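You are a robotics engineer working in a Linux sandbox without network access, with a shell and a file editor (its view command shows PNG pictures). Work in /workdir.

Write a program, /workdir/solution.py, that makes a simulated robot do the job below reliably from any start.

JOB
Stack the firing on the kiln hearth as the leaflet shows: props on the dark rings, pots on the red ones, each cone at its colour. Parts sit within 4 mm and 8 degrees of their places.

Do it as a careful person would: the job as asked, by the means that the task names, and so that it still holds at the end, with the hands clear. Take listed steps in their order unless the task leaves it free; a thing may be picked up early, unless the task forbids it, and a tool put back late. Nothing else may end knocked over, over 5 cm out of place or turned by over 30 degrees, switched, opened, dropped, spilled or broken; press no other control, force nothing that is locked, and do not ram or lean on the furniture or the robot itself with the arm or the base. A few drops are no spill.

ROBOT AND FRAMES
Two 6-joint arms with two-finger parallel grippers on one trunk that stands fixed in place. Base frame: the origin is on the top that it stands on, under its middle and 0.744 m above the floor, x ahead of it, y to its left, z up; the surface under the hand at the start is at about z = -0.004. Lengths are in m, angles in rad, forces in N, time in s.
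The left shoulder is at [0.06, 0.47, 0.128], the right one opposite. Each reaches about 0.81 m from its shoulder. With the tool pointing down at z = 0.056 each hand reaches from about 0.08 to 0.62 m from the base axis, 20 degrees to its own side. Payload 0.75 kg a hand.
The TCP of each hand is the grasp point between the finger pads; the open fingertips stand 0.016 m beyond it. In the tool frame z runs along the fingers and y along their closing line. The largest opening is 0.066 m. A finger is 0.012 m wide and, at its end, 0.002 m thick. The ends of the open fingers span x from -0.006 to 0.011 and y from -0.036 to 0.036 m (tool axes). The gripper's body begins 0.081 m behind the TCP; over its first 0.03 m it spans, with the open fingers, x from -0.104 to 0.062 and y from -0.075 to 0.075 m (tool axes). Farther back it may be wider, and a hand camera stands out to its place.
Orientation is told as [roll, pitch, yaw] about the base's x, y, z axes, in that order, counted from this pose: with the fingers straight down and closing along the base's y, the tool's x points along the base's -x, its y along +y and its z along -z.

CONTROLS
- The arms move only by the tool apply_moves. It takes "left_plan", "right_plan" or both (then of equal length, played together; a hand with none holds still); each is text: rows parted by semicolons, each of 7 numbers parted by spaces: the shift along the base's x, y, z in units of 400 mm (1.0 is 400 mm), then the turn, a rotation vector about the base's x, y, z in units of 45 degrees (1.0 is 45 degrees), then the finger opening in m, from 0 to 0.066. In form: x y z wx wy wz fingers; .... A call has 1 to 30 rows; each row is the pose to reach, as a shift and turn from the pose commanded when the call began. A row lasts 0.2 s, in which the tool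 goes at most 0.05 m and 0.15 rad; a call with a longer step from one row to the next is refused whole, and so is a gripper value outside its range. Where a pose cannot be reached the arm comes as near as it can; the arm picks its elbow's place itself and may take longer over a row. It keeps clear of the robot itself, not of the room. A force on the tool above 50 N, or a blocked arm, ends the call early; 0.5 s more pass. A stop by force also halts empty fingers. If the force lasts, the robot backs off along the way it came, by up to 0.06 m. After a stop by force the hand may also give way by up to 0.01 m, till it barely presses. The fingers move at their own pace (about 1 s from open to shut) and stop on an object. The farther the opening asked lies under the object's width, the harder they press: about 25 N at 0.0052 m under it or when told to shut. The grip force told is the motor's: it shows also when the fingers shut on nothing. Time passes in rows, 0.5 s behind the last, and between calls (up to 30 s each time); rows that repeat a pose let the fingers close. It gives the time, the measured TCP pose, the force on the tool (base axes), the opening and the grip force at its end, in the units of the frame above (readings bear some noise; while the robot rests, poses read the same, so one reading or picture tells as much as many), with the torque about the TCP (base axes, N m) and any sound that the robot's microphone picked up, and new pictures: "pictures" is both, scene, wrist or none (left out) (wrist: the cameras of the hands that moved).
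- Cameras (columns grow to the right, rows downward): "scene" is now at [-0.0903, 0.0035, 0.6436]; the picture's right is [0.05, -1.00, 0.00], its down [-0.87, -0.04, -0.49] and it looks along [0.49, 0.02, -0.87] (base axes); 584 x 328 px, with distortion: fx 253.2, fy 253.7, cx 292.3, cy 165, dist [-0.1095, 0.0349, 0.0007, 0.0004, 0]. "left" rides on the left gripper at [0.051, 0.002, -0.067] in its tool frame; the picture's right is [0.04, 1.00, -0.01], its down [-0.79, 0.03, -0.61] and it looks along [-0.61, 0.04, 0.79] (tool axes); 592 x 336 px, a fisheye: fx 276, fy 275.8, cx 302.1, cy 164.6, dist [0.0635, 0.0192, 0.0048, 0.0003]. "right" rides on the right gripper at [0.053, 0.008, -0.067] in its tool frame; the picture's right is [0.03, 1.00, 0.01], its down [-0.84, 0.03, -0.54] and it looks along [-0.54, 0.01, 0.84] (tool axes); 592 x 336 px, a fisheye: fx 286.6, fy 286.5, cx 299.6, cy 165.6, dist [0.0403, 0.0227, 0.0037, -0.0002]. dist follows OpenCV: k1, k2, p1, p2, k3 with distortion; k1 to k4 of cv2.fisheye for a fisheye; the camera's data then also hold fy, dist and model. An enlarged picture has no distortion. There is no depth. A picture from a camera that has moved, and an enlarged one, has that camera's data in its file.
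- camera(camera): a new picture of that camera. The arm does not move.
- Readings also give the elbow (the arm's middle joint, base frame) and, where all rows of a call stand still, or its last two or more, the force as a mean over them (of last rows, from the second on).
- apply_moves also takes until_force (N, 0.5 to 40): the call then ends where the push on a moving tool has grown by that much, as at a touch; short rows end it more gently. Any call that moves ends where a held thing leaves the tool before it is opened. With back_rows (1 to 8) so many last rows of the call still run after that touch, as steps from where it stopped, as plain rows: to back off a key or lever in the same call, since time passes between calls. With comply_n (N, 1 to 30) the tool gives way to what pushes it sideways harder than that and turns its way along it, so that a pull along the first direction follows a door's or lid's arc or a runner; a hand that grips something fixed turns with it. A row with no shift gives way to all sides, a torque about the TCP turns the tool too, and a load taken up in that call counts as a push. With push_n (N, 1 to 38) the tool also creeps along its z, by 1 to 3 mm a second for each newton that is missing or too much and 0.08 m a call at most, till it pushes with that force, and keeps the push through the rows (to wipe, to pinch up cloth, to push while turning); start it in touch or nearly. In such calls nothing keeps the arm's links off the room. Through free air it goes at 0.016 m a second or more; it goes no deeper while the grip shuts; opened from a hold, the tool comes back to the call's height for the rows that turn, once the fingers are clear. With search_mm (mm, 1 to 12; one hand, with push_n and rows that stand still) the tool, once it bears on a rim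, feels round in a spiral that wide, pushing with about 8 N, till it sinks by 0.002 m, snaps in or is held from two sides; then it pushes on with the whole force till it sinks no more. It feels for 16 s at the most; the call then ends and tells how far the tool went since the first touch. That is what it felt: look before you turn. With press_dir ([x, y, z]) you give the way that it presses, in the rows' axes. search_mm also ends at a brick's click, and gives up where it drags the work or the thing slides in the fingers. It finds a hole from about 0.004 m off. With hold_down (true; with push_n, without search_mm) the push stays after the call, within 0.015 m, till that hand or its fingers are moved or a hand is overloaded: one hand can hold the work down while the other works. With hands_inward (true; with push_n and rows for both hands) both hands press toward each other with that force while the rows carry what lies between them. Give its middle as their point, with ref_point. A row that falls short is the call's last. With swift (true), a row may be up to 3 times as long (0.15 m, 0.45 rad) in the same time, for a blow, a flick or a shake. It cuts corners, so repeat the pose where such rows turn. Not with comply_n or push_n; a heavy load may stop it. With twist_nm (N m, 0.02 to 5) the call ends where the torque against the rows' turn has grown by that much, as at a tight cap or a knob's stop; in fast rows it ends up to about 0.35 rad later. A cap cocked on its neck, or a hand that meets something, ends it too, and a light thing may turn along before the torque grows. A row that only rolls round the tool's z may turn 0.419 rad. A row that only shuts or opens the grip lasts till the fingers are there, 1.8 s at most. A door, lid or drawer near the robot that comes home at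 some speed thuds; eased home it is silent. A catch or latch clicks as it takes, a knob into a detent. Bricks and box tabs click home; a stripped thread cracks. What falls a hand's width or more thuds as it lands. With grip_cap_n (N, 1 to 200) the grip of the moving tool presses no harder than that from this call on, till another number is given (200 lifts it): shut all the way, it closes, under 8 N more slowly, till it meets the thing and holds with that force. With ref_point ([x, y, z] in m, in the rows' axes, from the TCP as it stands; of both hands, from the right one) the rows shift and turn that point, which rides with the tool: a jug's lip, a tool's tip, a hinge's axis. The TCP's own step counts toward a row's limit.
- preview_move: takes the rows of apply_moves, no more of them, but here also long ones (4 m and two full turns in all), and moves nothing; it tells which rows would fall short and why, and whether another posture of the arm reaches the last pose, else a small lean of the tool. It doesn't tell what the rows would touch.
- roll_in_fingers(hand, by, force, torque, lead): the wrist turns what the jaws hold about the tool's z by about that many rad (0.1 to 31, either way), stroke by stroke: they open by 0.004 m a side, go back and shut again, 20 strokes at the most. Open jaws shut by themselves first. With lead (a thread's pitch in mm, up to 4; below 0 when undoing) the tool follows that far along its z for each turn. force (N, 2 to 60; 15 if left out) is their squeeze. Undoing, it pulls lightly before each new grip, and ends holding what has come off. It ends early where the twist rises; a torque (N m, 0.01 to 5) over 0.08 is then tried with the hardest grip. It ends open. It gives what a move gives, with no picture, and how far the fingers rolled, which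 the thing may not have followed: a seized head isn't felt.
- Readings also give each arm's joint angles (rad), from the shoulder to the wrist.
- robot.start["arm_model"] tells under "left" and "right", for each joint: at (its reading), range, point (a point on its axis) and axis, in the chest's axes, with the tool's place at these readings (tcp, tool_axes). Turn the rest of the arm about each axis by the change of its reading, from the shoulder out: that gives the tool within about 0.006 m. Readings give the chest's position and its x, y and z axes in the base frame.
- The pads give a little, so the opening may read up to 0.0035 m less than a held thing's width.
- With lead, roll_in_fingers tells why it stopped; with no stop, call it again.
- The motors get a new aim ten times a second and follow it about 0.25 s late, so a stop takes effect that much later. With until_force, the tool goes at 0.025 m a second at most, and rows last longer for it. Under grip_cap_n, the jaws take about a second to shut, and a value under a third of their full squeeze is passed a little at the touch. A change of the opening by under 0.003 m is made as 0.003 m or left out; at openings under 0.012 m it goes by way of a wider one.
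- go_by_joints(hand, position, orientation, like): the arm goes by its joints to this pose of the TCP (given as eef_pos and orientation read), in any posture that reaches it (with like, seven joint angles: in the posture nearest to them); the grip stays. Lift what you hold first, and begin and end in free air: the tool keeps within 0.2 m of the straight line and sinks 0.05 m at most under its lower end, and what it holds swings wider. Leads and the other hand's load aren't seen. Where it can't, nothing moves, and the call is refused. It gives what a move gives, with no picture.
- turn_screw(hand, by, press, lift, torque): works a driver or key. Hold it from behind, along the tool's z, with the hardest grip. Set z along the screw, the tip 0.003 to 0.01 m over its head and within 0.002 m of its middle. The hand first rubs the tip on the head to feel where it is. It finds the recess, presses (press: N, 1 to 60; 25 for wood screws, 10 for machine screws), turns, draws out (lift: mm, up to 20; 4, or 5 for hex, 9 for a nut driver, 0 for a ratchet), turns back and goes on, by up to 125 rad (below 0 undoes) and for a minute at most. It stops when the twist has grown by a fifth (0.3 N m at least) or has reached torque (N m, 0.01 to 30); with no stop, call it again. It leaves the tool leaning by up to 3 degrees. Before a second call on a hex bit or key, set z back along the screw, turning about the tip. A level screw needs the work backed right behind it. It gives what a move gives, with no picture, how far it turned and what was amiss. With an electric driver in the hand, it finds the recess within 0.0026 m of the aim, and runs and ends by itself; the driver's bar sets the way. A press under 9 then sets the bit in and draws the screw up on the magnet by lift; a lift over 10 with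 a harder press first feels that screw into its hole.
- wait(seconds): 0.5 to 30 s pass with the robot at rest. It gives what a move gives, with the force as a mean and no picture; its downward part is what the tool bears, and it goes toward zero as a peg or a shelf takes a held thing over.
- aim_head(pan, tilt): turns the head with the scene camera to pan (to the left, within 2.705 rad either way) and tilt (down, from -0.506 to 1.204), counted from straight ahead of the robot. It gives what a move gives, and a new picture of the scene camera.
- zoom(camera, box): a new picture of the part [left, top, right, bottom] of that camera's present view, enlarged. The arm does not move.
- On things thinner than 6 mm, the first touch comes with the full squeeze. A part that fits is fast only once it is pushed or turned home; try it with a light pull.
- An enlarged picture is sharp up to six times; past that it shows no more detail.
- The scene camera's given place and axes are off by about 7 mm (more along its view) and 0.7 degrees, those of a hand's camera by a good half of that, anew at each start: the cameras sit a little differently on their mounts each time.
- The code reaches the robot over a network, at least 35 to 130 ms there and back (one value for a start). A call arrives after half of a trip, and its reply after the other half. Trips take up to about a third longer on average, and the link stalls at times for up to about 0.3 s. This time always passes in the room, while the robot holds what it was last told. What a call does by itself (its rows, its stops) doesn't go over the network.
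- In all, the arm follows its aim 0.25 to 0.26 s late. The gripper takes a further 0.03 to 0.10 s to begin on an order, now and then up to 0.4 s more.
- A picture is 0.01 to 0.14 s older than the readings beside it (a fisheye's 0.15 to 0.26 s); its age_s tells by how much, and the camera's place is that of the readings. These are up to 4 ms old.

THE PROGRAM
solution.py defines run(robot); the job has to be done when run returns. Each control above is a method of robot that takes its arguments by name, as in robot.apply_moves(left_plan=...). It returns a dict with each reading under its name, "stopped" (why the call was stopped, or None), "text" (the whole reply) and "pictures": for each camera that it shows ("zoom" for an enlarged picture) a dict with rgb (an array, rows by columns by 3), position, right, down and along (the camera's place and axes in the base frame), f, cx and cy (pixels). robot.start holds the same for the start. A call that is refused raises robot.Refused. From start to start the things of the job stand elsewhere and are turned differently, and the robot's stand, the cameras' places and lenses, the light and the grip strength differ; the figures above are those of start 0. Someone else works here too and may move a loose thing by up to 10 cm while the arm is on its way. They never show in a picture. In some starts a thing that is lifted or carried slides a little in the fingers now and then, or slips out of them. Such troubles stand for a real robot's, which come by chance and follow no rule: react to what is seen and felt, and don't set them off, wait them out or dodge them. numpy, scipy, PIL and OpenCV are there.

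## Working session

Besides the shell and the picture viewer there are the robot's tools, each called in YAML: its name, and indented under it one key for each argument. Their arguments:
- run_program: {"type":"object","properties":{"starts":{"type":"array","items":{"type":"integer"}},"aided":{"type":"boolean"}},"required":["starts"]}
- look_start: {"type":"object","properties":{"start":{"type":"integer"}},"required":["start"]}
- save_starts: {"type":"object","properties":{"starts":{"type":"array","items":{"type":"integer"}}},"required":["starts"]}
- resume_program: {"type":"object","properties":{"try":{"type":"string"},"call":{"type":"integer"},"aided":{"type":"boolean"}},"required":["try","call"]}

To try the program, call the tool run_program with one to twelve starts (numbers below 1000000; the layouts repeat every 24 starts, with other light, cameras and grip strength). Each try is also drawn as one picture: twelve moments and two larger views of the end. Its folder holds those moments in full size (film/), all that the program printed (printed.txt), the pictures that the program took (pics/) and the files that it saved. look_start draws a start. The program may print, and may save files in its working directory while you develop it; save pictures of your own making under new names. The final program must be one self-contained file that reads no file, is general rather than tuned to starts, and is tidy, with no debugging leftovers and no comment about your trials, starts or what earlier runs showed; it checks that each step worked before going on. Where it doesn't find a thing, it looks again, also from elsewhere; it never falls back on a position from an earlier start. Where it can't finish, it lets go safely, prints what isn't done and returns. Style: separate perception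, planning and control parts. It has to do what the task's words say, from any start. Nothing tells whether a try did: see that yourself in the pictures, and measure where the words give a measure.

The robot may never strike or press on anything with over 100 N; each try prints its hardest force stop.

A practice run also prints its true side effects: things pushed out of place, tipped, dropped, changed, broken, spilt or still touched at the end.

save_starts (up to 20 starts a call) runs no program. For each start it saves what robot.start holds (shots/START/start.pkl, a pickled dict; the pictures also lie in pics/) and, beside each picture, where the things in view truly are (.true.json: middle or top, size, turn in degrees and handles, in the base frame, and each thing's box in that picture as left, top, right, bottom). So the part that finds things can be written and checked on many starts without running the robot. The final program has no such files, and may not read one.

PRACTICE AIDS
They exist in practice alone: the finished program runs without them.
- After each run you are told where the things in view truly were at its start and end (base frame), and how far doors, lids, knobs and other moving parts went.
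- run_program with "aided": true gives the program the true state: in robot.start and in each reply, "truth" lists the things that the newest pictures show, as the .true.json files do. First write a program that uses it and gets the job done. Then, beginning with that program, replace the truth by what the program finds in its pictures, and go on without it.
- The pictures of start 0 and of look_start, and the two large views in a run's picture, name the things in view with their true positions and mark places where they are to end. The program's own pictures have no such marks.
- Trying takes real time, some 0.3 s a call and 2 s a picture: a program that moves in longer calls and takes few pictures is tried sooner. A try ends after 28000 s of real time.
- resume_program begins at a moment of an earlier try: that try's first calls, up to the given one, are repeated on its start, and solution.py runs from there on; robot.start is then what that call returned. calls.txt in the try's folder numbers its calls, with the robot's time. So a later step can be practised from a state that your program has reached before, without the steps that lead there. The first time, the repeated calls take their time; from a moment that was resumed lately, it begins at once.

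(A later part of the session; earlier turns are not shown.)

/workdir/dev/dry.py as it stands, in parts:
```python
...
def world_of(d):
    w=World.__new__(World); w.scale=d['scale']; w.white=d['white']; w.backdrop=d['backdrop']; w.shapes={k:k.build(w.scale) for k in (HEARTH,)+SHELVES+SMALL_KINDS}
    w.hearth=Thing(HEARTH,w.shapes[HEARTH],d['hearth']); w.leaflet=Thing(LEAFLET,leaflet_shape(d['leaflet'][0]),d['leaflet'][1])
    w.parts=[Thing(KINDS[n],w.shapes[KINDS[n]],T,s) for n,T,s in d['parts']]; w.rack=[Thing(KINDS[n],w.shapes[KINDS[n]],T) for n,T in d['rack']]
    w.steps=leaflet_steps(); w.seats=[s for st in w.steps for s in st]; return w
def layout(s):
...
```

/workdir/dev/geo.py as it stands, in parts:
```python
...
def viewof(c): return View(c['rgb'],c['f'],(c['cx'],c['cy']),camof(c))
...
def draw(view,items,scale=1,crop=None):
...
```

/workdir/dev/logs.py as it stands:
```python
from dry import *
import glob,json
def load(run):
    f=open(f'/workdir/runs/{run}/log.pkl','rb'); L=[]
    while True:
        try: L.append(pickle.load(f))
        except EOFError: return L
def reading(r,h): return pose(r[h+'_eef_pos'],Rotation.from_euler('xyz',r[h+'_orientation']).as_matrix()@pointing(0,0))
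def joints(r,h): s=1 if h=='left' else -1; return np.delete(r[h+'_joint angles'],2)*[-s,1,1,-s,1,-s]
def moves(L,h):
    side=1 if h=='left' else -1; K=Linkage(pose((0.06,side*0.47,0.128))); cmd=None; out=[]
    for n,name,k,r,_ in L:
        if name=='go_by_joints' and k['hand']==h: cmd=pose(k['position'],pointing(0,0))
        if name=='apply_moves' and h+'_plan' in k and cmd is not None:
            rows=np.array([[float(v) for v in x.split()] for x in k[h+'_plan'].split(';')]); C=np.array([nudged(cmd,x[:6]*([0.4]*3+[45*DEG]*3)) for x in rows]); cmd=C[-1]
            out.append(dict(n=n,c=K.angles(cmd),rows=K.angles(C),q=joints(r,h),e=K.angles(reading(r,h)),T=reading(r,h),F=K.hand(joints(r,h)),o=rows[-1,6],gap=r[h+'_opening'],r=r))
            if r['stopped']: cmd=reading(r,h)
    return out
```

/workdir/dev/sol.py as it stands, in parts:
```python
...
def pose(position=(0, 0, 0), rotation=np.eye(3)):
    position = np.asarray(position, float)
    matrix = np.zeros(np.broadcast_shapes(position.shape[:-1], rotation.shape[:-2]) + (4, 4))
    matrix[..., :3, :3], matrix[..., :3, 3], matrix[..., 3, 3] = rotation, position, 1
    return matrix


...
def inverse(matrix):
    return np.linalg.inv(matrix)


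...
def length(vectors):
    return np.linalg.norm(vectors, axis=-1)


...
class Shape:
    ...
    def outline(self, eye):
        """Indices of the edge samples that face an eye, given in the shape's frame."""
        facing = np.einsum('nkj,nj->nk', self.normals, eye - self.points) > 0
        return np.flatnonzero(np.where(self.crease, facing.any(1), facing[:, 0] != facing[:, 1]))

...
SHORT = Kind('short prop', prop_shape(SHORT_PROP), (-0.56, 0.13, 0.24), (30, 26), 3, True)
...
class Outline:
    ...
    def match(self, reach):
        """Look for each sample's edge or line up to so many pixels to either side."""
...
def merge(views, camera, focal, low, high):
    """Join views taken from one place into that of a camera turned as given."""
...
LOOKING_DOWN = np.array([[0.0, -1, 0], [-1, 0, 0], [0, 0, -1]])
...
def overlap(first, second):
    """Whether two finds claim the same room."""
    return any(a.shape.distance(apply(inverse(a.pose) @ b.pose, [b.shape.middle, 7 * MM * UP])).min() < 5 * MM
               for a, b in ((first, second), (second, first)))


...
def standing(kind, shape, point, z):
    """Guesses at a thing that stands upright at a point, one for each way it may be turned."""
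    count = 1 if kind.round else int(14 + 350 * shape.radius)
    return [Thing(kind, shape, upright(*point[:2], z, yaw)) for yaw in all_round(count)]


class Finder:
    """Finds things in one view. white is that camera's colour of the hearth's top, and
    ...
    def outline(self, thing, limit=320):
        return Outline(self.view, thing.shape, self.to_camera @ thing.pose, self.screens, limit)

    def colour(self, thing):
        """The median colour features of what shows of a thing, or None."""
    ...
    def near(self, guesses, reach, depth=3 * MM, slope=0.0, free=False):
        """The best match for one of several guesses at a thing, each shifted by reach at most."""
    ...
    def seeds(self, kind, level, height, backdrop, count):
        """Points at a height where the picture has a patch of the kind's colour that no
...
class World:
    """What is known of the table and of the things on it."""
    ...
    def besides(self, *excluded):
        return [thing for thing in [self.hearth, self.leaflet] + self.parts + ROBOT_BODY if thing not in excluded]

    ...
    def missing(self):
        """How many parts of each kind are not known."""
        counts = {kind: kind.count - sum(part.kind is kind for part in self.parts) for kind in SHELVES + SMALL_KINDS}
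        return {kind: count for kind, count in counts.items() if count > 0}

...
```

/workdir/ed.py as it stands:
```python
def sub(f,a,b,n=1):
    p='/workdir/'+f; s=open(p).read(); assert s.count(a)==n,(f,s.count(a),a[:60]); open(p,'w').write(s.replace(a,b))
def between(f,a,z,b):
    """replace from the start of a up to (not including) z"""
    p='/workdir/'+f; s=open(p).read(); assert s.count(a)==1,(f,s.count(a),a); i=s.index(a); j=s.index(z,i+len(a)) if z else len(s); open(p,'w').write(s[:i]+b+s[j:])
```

```bash
cd /workdir; c() { sed 's/ c[0-9]*\]//' | cut -c1-170; }; grep -B7 -A7 "!! stopped" runs/018_start2/notes.txt | c; echo; grep -B7 -A9 "!! stopped" runs/018_start9/notes.txt | c; echo; grep -E "calib|off|cam " runs/018_start5/notes.txt | c;  grep -E "REVIEW|PUT" runs/018_start5/notes.txt | head -6 | c
```

```text
[379 t543     glide 320mm [0.4 1.4 1.2] at [ 463. -293.   95.] gap 57.0
[380 t543   near vase 0.91 [-0.  -0.1  0.5] [-0.2 -0.  -0. ]
[381 t545     glide 47mm [-1.8  0.8  0.3] at [ 472. -313.   56.] gap 57.0
[382 t545   near vase 0.84 [-1.   0.1 -0.6] [ 0.1  0.1 -0. ]
[387 t550   steer 20.8/0.6 11.4/0.5 5.8/0.7 2.9/0.2 1.9/0.1 -0.2/0.4
[388 t552   spread 0.0 -> 38.1 force 23 [-0.3 -0.3 -0.6] [-0.1  0.1 -0.1]
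[389 t553     glide 20mm [-0.4 -0.1 -1.5] at [ 476. -323.   55.] gap 38.1
[390 t556   !! stopped in row 7 (right hand): the held thing left the tool; the commanded pose is now the measured one ['stopped in row 7 (right hand): the held thing lef
[390 t556 TROUBLE the right arm was stopped: stopped in row 7 (right hand): the held thing left the tool; the commanded pose is now the measured one
[390 t556 FORGET vase [ 479.3 -326.7  112.9] yaw -1 tilt 1
[391 t558     glide 20mm [1.3 0.2 9.7] at [ 474. -314.  179.] gap 0.0
[392 t560     glide 38mm [2.2 0.6 2.6] at [ 463. -294.  211.] gap 0.0
[393 t564     glide 272mm [ 3.3 -0.9  8.9] at [ 303. -501.  289.] gap 0.0
[404 t564 REVIEW tall prop  0.92 0.2/0.0; tall prop  0.98 1.0/0.0; tall prop  0.93 1.9/0.0;
[405 t564 STOCK missing ['vase'] new []

[502 t752     glide 294mm [ 1.4 -1.2  1.1] at [ 313. -281.   85.] gap 54.9
[503 t752   near cone holder 0.92 [0.1 0.4 0.5] [0. 0. 0.]
[504 t754     glide 46mm [-0.1  0.2  0.8] at [ 311. -280.   40.] gap 54.9
[505 t754   near cone holder 0.93 [ 0.1 -0.  -0.1] [-0.  0.  0.]
[510 t759   steer 20.4/0.2 11.4/0.6 5.3/1.3 2.9/0.9 0.9/1.2 -0.6/1.6
[511 t760   spread 0.0 -> 37.2 force 33 [-0.6 -0.3 -1.3] [-0.2  0.3 -0. ]
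[512 t762     glide 20mm [-1.8 -1.4 -2.7] at [ 308. -283.   35.] gap 37.2
[513 t765   !! stopped in row 6 (right hand): the held thing left the tool; the commanded pose is now the measured one ['stopped in row 6 (right hand): the held thing lef
[513 t765 TROUBLE the right arm was stopped: stopped in row 6 (right hand): the held thing left the tool; the commanded pose is now the measured one
[513 t765 FORGET cone holder [ 282.9 -302.1   73.5] yaw 145 tilt 0
[514 t767     glide 19mm [1.8 1.1 3.1] at [ 286. -299.  114.] gap 0.0
[515 t769     glide 42mm [1.1 1.1 2.5] at [ 285. -299.  159.] gap 0.0
[516 t772     glide 235mm [1.  0.7 2.3] at [ 301. -499.  282.] gap 0.0
[527 t773 REVIEW jar  0.97 0.9/0.0;
[528 t773 STOCK missing [] new [('cone holder', '[ 299.4 -288.3    0.4] yaw 147 tilt 0', 0.99)]
[528 t773 MOVE cone holder right ASIDE cost 6.6 lean 0 from [ 299.4 -288.3    0.4] yaw 147 tilt 0 to [165.    0.    0.4] yaw 180 tilt 0
[529 t780     glide 293mm [-0.3  1.  -0.9] at [ 301. -284.   83.] gap 54.6

[17 t22   cam 0.89 [-17.9 -10.5   8.1] [-0.8 -5.4 -1.1]
[19 t26   cam 0.40 [-10.4 -29.    5.4] [-0.7 -1.7 -3.3]
[21 t29   cam 0.61 [ -4.9 -15.1  18.3] [-0.4 -4.5 -0.6]
[23 t33   cam 0.31 [-10.2 -41.9   4.5] [-0.4 -1.9 -0.2]
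[25 t37   cam 0.93 [-25.  -12.1  10.2] [-4.8 -2.9 -4.1]
[27 t40   cam 0.39 [-13.  -36.1   9.7] [-2.  -1.  -2.7]
[29 t45   cam 0.67 [-23.5 -20.    2.4] [-3.1 -4.  -3. ]
[33 t56   cam 0.86 [-15.6  -6.6   5.4] [ 1.2  4.  -4.2]
[35 t60   cam 0.93 [-12.4  -9.1   9.5] [-0.   3.1 -5.2]
[37 t64   cam 0.44 [  2.    1.4 -11.7] [ 3.7  5.5 -2.9]
[39 t68   cam 0.92 [-9.5 -3.7 12.5] [-0.3  3.7 -5.1]
[41 t71   cam 0.44 [ -7.1 -10.5   4.6] [ 1.9  2.  -4.2]
[43 t74   cam 0.92 [-7.1 -2.4  3.6] [ 0.7  3.9 -5.3]
[45 t79   cam 0.91 [-11.   -7.4   9. ] [-0.3  2.9 -4.5]
[46 t84 calibrated scale 0.9332 -> 0.9726 hearth [367.7  31.9 -16.8] yaw -90 tilt 0
[46 t84   left 4 off [-31.13  28.87 -20.34  20.53 -94.28  22.95] base [-8.2  6.2 -0.1] [-0.5 -0.3  0. ] pinch [ 0.38 -3.29  5.57] res [10.3  1.3  0.5  0.3] [ 5. 15.  5.  
[46 t84   right 5 off [-24.15  16.58 -13.02  48.98  28.51  72.57] base [ 4.2 -6.4  0.3] [0.1 0.  0. ] pinch [-0.89  2.27  8.76] res [0.9 0.3 0.9 0.4 1.2] [2. 2. 4. 2. 2.]
[46 t84 REVIEW
[73 t124 REVIEW short prop  0.98 5.0/0.0;
[74 t124 PUT prop 1 -1.20 -0.38 0.62 -0.08 -0.39 0.03 -1.72 4.74 -0.00
[99 t158 REVIEW short prop  0.99 3.5/0.0;
[100 t158 PUT prop 1 0.53 -1.24 0.56 -0.23 -0.44 0.00 -0.15 3.50 -0.00
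[127 t193 REVIEW short prop  0.99 5.3/0.0;
```

```bash
cd /workdir
cd dev && cat >> logs.py <<'EOF'
class Pic:
    def __init__(s,n,cam,meta,file,snap): s.n,s.cam,s.meta,s.file,s.snap=n,cam,meta,file,snap
    def view(s): return viewof(dict(s.meta,rgb=cv2.imread(s.file)[...,::-1].copy()))
def pics(run):
    Z=[x for x in load(run) if x[1]=='zoom']; F=sorted(glob.glob(f'/workdir/runs/{run}/pics/*_zoom.png'),key=lambda f:int(f.split('/')[-1].split('_')[0]))
    return [Pic(n,k['camera'],r['pictures']['zoom'],f,s) for (n,_,k,r,s),f in zip(Z,F)]
def survey(P,i=0,head=None):
    V=[p.view() for p in P[i:i+9]]; read=V[0].camera; down=inverse(read)@pose(read[:3,3],LOOKING_DOWN); head=read if head is None else head
    for v in V: v.camera=head
    x,y,z=head[:3,3]; return merge(V,head@down,750,np.array([y-0.7,x-0.85])/z,np.array([y+0.66,x+0.1])/z)
EOF
sed -i 's/w.steps=leaflet_steps();/w.last_seen={}; w.steps=leaflet_steps();/' dry.py
python3 - <<'EOF'
from logs import *
P=pics('018_start11'); print(len(P)); v=survey(P); w=World(v); print([k.name for k in w.missing()])
f=Finder(v,w.white,w.besides()); S=f.seeds(SHORT,w.table,w.table+0.025,w.backdrop,40); print(len(S),[(i,p) for i,p in enumerate(S) if length(p[:2]-(0.03,-0.08))<0.04])
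t=f.near(standing(SHORT,w.shapes[SHORT],(0.03,-0.08),w.table),0.03,0); print(t.score,t.pose[:3,3],f.colour(t),f.outline(t).exposure,[overlap(t,o) for o in w.besides()].count(True))
t=Finder(v).near(standing(SHORT,w.shapes[SHORT],(0.03,-0.08),w.table),0.03,0); print(t.score,t.pose[:3,3],f.colour(t),w.white)
EOF
```

```text
92
['short prop']
40 []
0.8974359035491943 [ 0.022 -0.091 -0.   ] [4.611 0.194 0.396] 1.0 1
0.8974359035491943 [ 0.022 -0.091 -0.   ] [4.611 0.194 0.396] [5.437 0.041 0.188]
```

```bash
cd /workdir/dev && python3 - <<'EOF'
from logs import *
P=pics('018_start11'); v=survey(P); w=World(v)
t=Finder(v).near(standing(SHORT,w.shapes[SHORT],(0.03,-0.08),w.table),0.03,0); print([(o.kind.name,o.pose[:3,3],o.score) for o in w.besides() if overlap(t,o)], [(p.kind.name,round(p.score,2)) for p in w.parts if p.score<0.85])
im=draw(v,[(Finder(v).outline(p).match(2),inverse(v.camera)@p.pose) for p in w.parts+[w.hearth,w.leaflet]]); cv2.imwrite('/workdir/pics/m.png',cv2.resize(im,None,fx=0.65,fy=0.65,interpolation=cv2.INTER_AREA))
EOF
```

```text
[('short prop', array([ 0.022, -0.091, -0.   ]), 0.8974359035491943)] [('lid', 0.83)]
```

View /workdir/pics/m.png

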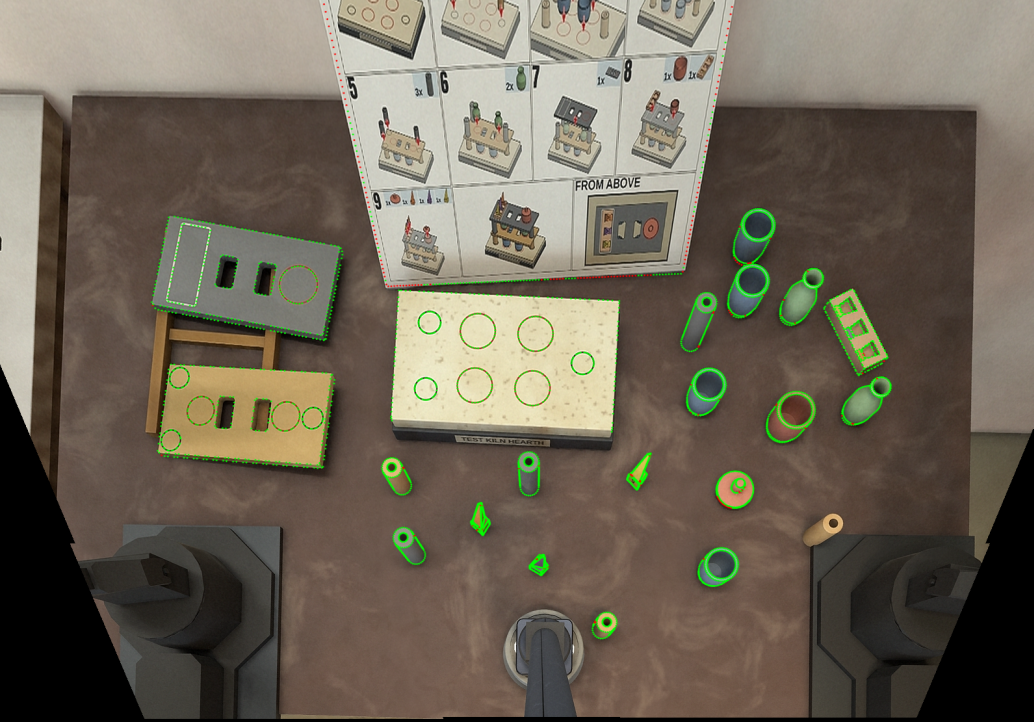

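```bash
cd /workdir && wc -l src/* && cat src/00_head.py src/10_shapes.py src/11_parts.py src/12_kinds.py
```

```text
  101 src/00_head.py
  116 src/10_shapes.py
   89 src/11_parts.py
   68 src/12_kinds.py
  106 src/13_robot.py
  213 src/20_vision.py
  245 src/21_finding.py
  156 src/22_world.py
   36 src/23_calibration.py
  269 src/30_planning.py
  204 src/40_control.py
  121 src/45_handling.py
  102 src/50_job.py
 1826 total
"""Stack a firing on the kiln hearth as its leaflet shows."""

from dataclasses import dataclass, replace
from functools import partial
from itertools import permutations, product

import cv2
import numpy as np
from scipy.optimize import least_squares, linear_sum_assignment
from scipy.sparse.csgraph import dijkstra
from scipy.spatial import ConvexHull
from scipy.spatial.transform import Rotation

MM = 0.001
DEG = np.pi / 180
UP = np.array([0.0, 0.0, 1.0])


# ======================================================================================
# Geometry: poses are 4 x 4 matrices, lengths are in metres
# ======================================================================================

def pose(position=(0, 0, 0), rotation=np.eye(3)):
    position = np.asarray(position, float)
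    matrix = np.zeros(np.broadcast_shapes(position.shape[:-1], rotation.shape[:-2]) + (4, 4))
    matrix[..., :3, :3], matrix[..., :3, 3], matrix[..., 3, 3] = rotation, position, 1
    return matrix


def about(axis, angle):
    """Rotation matrices about the x, y or z axis, for one angle or for many."""
    i, j = (axis + 1) % 3, (axis + 2) % 3
    matrix = np.zeros(np.shape(angle) + (3, 3))
    matrix[..., axis, axis] = 1
    matrix[..., i, i] = matrix[..., j, j] = np.cos(angle)
    matrix[..., j, i], matrix[..., i, j] = np.sin(angle), -np.sin(angle)
    return matrix


rot_x, rot_y, rot_z = (partial(about, axis) for axis in range(3))


def turn(rotation_vector):
    return cv2.Rodrigues(np.array(rotation_vector, float))[0]


def turn_of(rotation):
    return Rotation.from_matrix(rotation).as_rotvec()


def upright(x, y, z, yaw=0.0):
    return pose((x, y, z), rot_z(yaw))


def yaw_of(matrix):
    return np.arctan2(matrix[1, 0], matrix[0, 0])


def tilt_of(matrix):
    return np.arccos(np.clip(matrix[2, 2], -1, 1))


def all_round(count):
    """So many angles, spread evenly over a full turn."""
    return np.arange(count) * 2 * np.pi / count


def inverse(matrix):
    return np.linalg.inv(matrix)


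def apply(matrix, points):
    return np.asarray(points) @ matrix[:3, :3].T + matrix[:3, 3]


def apply_each(matrices, points):
    """The same points under each of many poses."""
    return points @ matrices[:, :3, :3].swapaxes(1, 2) + matrices[:, None, :3, 3]


def shifted(matrix, offset):
    return pose(offset) @ matrix


def nudged(matrix, step):
    """The pose shifted by step[:3] and turned about its own origin by step[3:6]."""
    return pose(matrix[:3, 3] + step[:3], turn(step[3:6]) @ matrix[:3, :3])


def step_between(start, end):
    """The step with which nudged() leads from one pose to the other."""
    rotation = end[..., :3, :3] @ start[..., :3, :3].swapaxes(-1, -2)
    return np.concatenate([end[..., :3, 3] - start[..., :3, 3], turn_of(rotation)], -1)


def length(vectors):
    return np.linalg.norm(vectors, axis=-1)


def unit(vectors):
    return vectors / np.maximum(length(vectors), 1e-12)[..., None]
# ======================================================================================
# Shapes: what the things look like (drawn in millimetres at their nominal size)
# ======================================================================================

class Shape:
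    """A polygon mesh, with sample points on every edge that a camera may see."""

    def __init__(self, faces, marks=(), plain=(), scale=1.0, spacing=2.0):
        """faces: convex polygons, anticlockwise from outside; plain: polygons whose edges
        are not looked for; marks: (closed path, outward normal, line width or 0 for a border)."""
        size = scale * MM
        polygons = [np.array(p, float) for p in list(faces) + list(plain)]
        self.triangles = size * np.array(
            [[p[0], p[i], p[i + 1]] for p in polygons for i in range(1, len(p) - 1)])
        sides = np.cross(self.triangles[:, 1] - self.triangles[:, 0],
                         self.triangles[:, 2] - self.triangles[:, 0])
        self.skin = scatter(self.triangles, length(sides), 300)
        self.triangles = self.triangles[length(sides) > 1e-10]
        corners = self.triangles.reshape(-1, 3)
        hull = ConvexHull(corners)
        self.hull, self.planes = corners[hull.vertices], np.unique(hull.equations.round(5), axis=0)
        self.middle = (corners.min(0) + corners.max(0)) / 2
        self.half = np.ptp(corners, axis=0) / 2
        self.extent = length(corners - self.middle).max()
        self.radius = length(corners[:, :2]).max()
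        self.height = corners[:, 2].max()
        rows = []
        for a, b, first, second, crease, width in self._edges(polygons[:len(faces)], marks):
            count = max(1, round(length(b - a) / spacing))
            rows += [np.r_[(a + (b - a) * (i + 0.5) / count) * size, unit(b - a),
                           first, second, crease, width * size] for i in range(count)]
        rows = np.array(rows).reshape(-1, 14)
        self.points, self.tangents = rows[:, 0:3], rows[:, 3:6]
        self.normals = rows[:, 6:12].reshape(-1, 2, 3)
        self.crease, self.widths = rows[:, 12] > 0, rows[:, 13]

    @staticmethod
    def _edges(faces, marks):
        shared = {}
        for face in faces:
            following = np.roll(face, -1, 0)
            normal = unit(np.cross(face, following).sum(0))
            for a, b in zip(face, following):
                if length(b - a) > 1e-6:
                    key = frozenset((tuple(np.round(a, 5)), tuple(np.round(b, 5))))
                    shared.setdefault(key, (a, b, []))[2].append(normal)
        for a, b, normals in shared.values():
            sharp = normals[0] @ normals[-1] < np.cos(50 * DEG)
            yield a, b, normals[0], normals[-1], sharp, 0.0
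        for path, normal, width in marks:
            for a, b, n in zip(path, np.roll(path, -1, 0), np.broadcast_to(normal, path.shape)):
                yield a, b, n, n, True, width

    def outline(self, eye):
        """Indices of the edge samples that face an eye, given in the shape's frame."""
        facing = np.einsum('nkj,nj->nk', self.normals, eye - self.points) > 0
        return np.flatnonzero(np.where(self.crease, facing.any(1), facing[:, 0] != facing[:, 1]))

    def resting(self):
        """The outward normal of each side that the shape can rest on, and its origin's height then."""
        centre, normals = self.skin.mean(0), self.planes[:, :3]
        plumb = centre - normals * (normals @ centre + self.planes[:, 3])[:, None]
        return [(plane[:3], -plane[3]) for plane in self.planes[self.distance(plumb) < 0.3 * MM]]

    def distance(self, points):
        """About how far points, given in the shape's frame, lie outside its hull."""
        return (points @ self.planes[:, :3].T + self.planes[:, 3]).max(-1)


def scatter(triangles, areas, count):
    """Points spread evenly over triangles."""
    steps = np.arange(count) + 0.5
    a, b, c = np.moveaxis(triangles[np.searchsorted(np.cumsum(areas) / areas.sum(), steps / count)], 1, 0)
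    outward, sideways = np.sqrt(steps * 0.7549 % 1)[:, None], (steps * 0.5698 % 1)[:, None]
    return a + outward * (b - a + sideways * (c - b))


def circle(radius, z, x=0.0, y=0.0, count=28):
    angles = all_round(count)
    return np.c_[x + radius * np.cos(angles), y + radius * np.sin(angles), np.full(count, z)]


def trapezium(depth, back, front, z, x=0.0, y=0.0):
    """Four corners, 'back' wide at the low end of x and 'front' wide at the high end."""
    return np.array([[x - depth / 2, y - back / 2, z], [x + depth / 2, y - front / 2, z],
                     [x + depth / 2, y + front / 2, z], [x - depth / 2, y + back / 2, z]])


def rectangle(size_x, size_y, z, x=0.0, y=0.0):
    return trapezium(size_x, size_y, size_y, z, x, y)


def walls(lower, upper):
    return list(np.stack([lower, np.roll(lower, -1, 0), np.roll(upper, -1, 0), upper], 1))


def block(lower, upper):
    return walls(lower, upper) + [lower[::-1], upper]


def lathe(profile):
    rings = [circle(radius, z) for radius, z in profile]
    return [face for lower, upper in zip(rings, rings[1:]) for face in walls(lower, upper)]


def pierced(outer, holes, axis):
    """A level four-cornered face cut into convex pieces around a row of holes along an axis."""
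    outer, holes = np.roll(outer, -axis, 0), [np.roll(hole, -axis, 0) for hole in holes]
    low = [outer[0]] + [corner for hole in holes for corner in hole[[0, 1]]] + [outer[1]]
    high = [outer[3]] + [corner for hole in holes for corner in hole[[3, 2]]] + [outer[2]]
    pieces = [[low[i], low[i + 1], high[i + 1], high[i]] for i in range(0, len(low), 2)]
    for row, order in ((low, 1), (high, -1)):
        rim = np.array(row)
        rim[:, 1 - axis] = row[0][1 - axis]
        pieces += [[rim[i], rim[i + 1], row[i + 1], row[i]][::order] for i in range(len(row) - 1)]
    return pieces
# The hearth and the shelves have x toward their single dark ring.
PROP_SPOTS = [(-102, 44), (-102, -44), (102, 0)]
CUP_SPOTS = [(-38, 36), (38, 36), (-38, -36), (38, -36)]
VASE_SPOTS = [(-63, 0), (63, 0)]
JAR_SPOT, HOLDER_SPOT = (74, 0), (-80, 0)
SOCKET_SPOTS = [(0, 34), (0, 0), (0, -34)]
HEARTH_TOP, SHELF_TOP, HOLDER_TOP, SOCKET_FLOOR, TAB_X = 45, 9, 13, 7.3, 13.65
SHORT_PROP, TALL_PROP, JAR_TOP, LID_PLUG = 50, 66, 38, 7
PAINT = 1.6
LEAFLET_LEAN = 30 * DEG


def rings(spots, radius, z):
    return [(circle(radius, z, x, y, 40), UP, PAINT) for x, y in spots]


def hearth_shape(scale):
    rim, top = rectangle(290.8, 170.6, HEARTH_TOP - 0.5), rectangle(289.8, 169.6, HEARTH_TOP)
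    marks = rings(PROP_SPOTS, 14.6, HEARTH_TOP) + rings(CUP_SPOTS, 23, HEARTH_TOP)
    faces = walls(rim - 8 * UP, rim) + walls(rim, top) + [top]
    return Shape(faces, marks, block(rectangle(298, 178, 0), rim - 8 * UP), scale, 6)


def shelf_shape(marks, scale):
    top = rectangle(240, 125, SHELF_TOP)
    slots = [rectangle(24, 44, SHELF_TOP, x) for x in (-27, 27)]
    inside = pierced(top, slots, 0) + [face for slot in slots for face in walls(slot, slot * [1, 1, 0])]
    borders = [(path, UP, 0) for path in slots + [top]]
    return Shape(block(top * [1, 1, 0], top)[:-1], marks + borders, inside, scale, 5)


def beige_shelf_shape(scale):
    return shelf_shape(rings(PROP_SPOTS, 14.6, SHELF_TOP) + rings(VASE_SPOTS, 20, SHELF_TOP), scale)


def grey_shelf_shape(scale):
    frame = (rectangle(40, 110, SHELF_TOP, *HOLDER_SPOT), UP, PAINT)
    return shelf_shape(rings([JAR_SPOT], 26, SHELF_TOP) + [frame], scale)


def prop_shape(height):
    return lambda scale: Shape(lathe([(0, 0), (13, 0.5), (13, height - 0.9), (5.8, height), (5.8, 1)]),
                               scale=scale)


def pot_shape(foot, profile, hollow):
    """A pot whose glaze begins at the first point of its profile."""
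    glaze = circle(profile[0][0] + 0.05, profile[0][1])
    mark = (glaze, unit(unit(glaze * [1, 1, 0]) - 0.3 * UP), 0)
    return lambda scale: Shape(lathe([(0, 0), (foot, 0)] + profile), [mark],
                               lathe(profile[-1:] + hollow), scale, 2.5)


cup_shape = pot_shape(16.1, [(18.7, 6), (21, 13.3), (22, 40), (18.5, 40), (18.3, 14)], [(13, 6), (0, 6)])
jar_shape = pot_shape(21, [(23.2, 5.6), (24.8, 10), (25, 38), (21, 38), (21, 10)], [(16, 6), (0, 6)])
vase_shape = pot_shape(14.6, [(17.5, 6.8), (18.8, 11.3), (19, 30), (11.1, 44.5), (10.3, 51.4), (13, 56),
                              (11.3, 58), (7, 48)], [(7, 8), (0, 8)])


def lid_shape(scale):
    return Shape(lathe([(0, LID_PLUG), (25, LID_PLUG), (25, 10), (7, 14), (8.2, 22), (6, 27), (0, 27)]),
                 plain=lathe([(0, 0), (19, 0), (19, LID_PLUG)]), scale=scale)


def holder_shape(scale):
    top = rectangle(36, 106, HOLDER_TOP)
    mouths, floors = ([trapezium(19.6, 21.6, 14.7, z, *spot) for spot in SOCKET_SPOTS[::-1]]
                      for z in (HOLDER_TOP, SOCKET_FLOOR))
    tabs = [rectangle(5.2, 16.1, HOLDER_TOP, TAB_X, y) for _, y in SOCKET_SPOTS]
    borders = [(path, UP, 0) for path in [top] + mouths + floors + tabs]
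    return Shape(block(top * [1, 1, 0], top)[:-1], borders, pierced(top, mouths, 1), scale)


def cone_shape(scale):
    def triangle(back, front, half, z):
        return np.array([[back, -half, z], [front, 0, z], [back, half, z]])

    foot = block(trapezium(18, 20, 13, 1.8), trapezium(18, 20, 13, 16.2))
    spike = block(triangle(-7.5, 8, 8.55, 16.2), triangle(5, 8.55, 2.05, 60))
    chamfer = block(trapezium(14.4, 15.6, 10, 0), trapezium(18, 20, 13, 1.8))
    return Shape(foot + spike, plain=chamfer, scale=scale, spacing=1.2)


def leaflet_shape(width):
    """The leaflet's board, which leans back toward its own +y."""
    slope = np.array([0, np.sin(LEAFLET_LEAN), np.cos(LEAFLET_LEAN)])
    face = np.array([[side * width / 2, 0, 0] + rise * slope
                     for side, rise in ((-1, 0), (1, 0), (1, 330), (-1, 330))])
    return Shape([], [(face, np.cross([1, 0, 0], slope), 0)], block(face + [0, 80, 0], face), spacing=4)
@dataclass(frozen=True, eq=False)
class Kind:
    """A sort of thing.

    colour: its colour features less those of the hearth's top. grip: how high above its foot the
    fingertips take it, and how wide it is there along its x, in millimetres."""
    name: str
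    build: object
    colour: tuple = (0, 0, 0)
    grip: tuple = None
    count: int = 1
    round: bool = False


HEARTH, LEAFLET, ROBOT = Kind('hearth', hearth_shape), Kind('leaflet', leaflet_shape), Kind('robot', None)
SHORT = Kind('short prop', prop_shape(SHORT_PROP), (-0.56, 0.13, 0.24), (30, 26), 3, True)
TALL = Kind('tall prop', prop_shape(TALL_PROP), (-0.8, -0.04, -0.17), (42, 26), 3, True)
CUP = Kind('cup', cup_shape, (-0.95, -0.17, -0.37), (22, 43), 4, True)
VASE = Kind('vase', vase_shape, (-0.56, -0.21, -0.02), (21, 38), 2, True)
JAR = Kind('jar', jar_shape, (-0.93, 0.39, 0.18), (20, 50), 1, True)
LID = Kind('lid', lid_shape, (-0.41, 0.36, 0.22), (16, 16), 1, True)
BEIGE = Kind('beige shelf', beige_shelf_shape, (-0.21, 0.13, 0.25), (-3.5, 30))
GREY = Kind('grey shelf', grey_shelf_shape, (-0.45, -0.04, -0.15), (-3.5, 30))
HOLDER = Kind('cone holder', holder_shape, (-0.3, 0.15, 0.12), (3, 36))
CONES = (Kind('orange cone', cone_shape, (-0.55, 0.38, 0.55), (10.3, 18)),
         Kind('purple cone', cone_shape, (-0.65, 0.2, -0.39), (10.3, 18)),
         Kind('yellow cone', cone_shape, (-0.45, 0.07, 0.58), (10.3, 18)))
SHELVES = (BEIGE, GREY)
SMALL_KINDS = (CUP, VASE, JAR, LID, TALL, SHORT, HOLDER) + CONES


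@dataclass(eq=False)
class Seat:
    """The place for one part, in millimetres in the frame of its base: another seat, or the hearth."""
    kind: Kind
    offset: tuple
    base: object = None


def leaflet_steps():
    """The seats of each step of the leaflet, in its order."""
    def seats(kind, spots, z, base=None):
        return [Seat(kind, (*spot, z), base) for spot in spots]

    beige = Seat(BEIGE, (0, 0, HEARTH_TOP + SHORT_PROP))
    grey = Seat(GREY, (0, 0, HEARTH_TOP + SHORT_PROP + SHELF_TOP + TALL_PROP))
    jar, holder = Seat(JAR, (*JAR_SPOT, SHELF_TOP), grey), Seat(HOLDER, (*HOLDER_SPOT, SHELF_TOP), grey)
    return [seats(SHORT, PROP_SPOTS, HEARTH_TOP), seats(CUP, CUP_SPOTS, HEARTH_TOP), [beige],
            seats(TALL, PROP_SPOTS, SHELF_TOP, beige), seats(VASE, VASE_SPOTS, SHELF_TOP, beige), [grey],
            [jar], [holder], [Seat(LID, (0, 0, JAR_TOP - LID_PLUG), jar)],
            [Seat(kind, (*spot, SOCKET_FLOOR), holder) for kind, spot in zip(CONES, SOCKET_SPOTS)]]


@dataclass(eq=False)
class Thing:
    """One thing, with the middle of its foot as its origin; score tells how well it was seen."""
    kind: Kind
    shape: Shape
    pose: np.ndarray
    score: float = 0.0

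    @property
    def middle(self):
        return apply(self.pose, self.shape.middle)

    def moved(self, step):
        """A copy shifted by step[:3] and turned about its middle by step[3:]."""
        return replace(self, pose=nudged(pose(self.middle), step) @ pose(-self.middle) @ self.pose)
```

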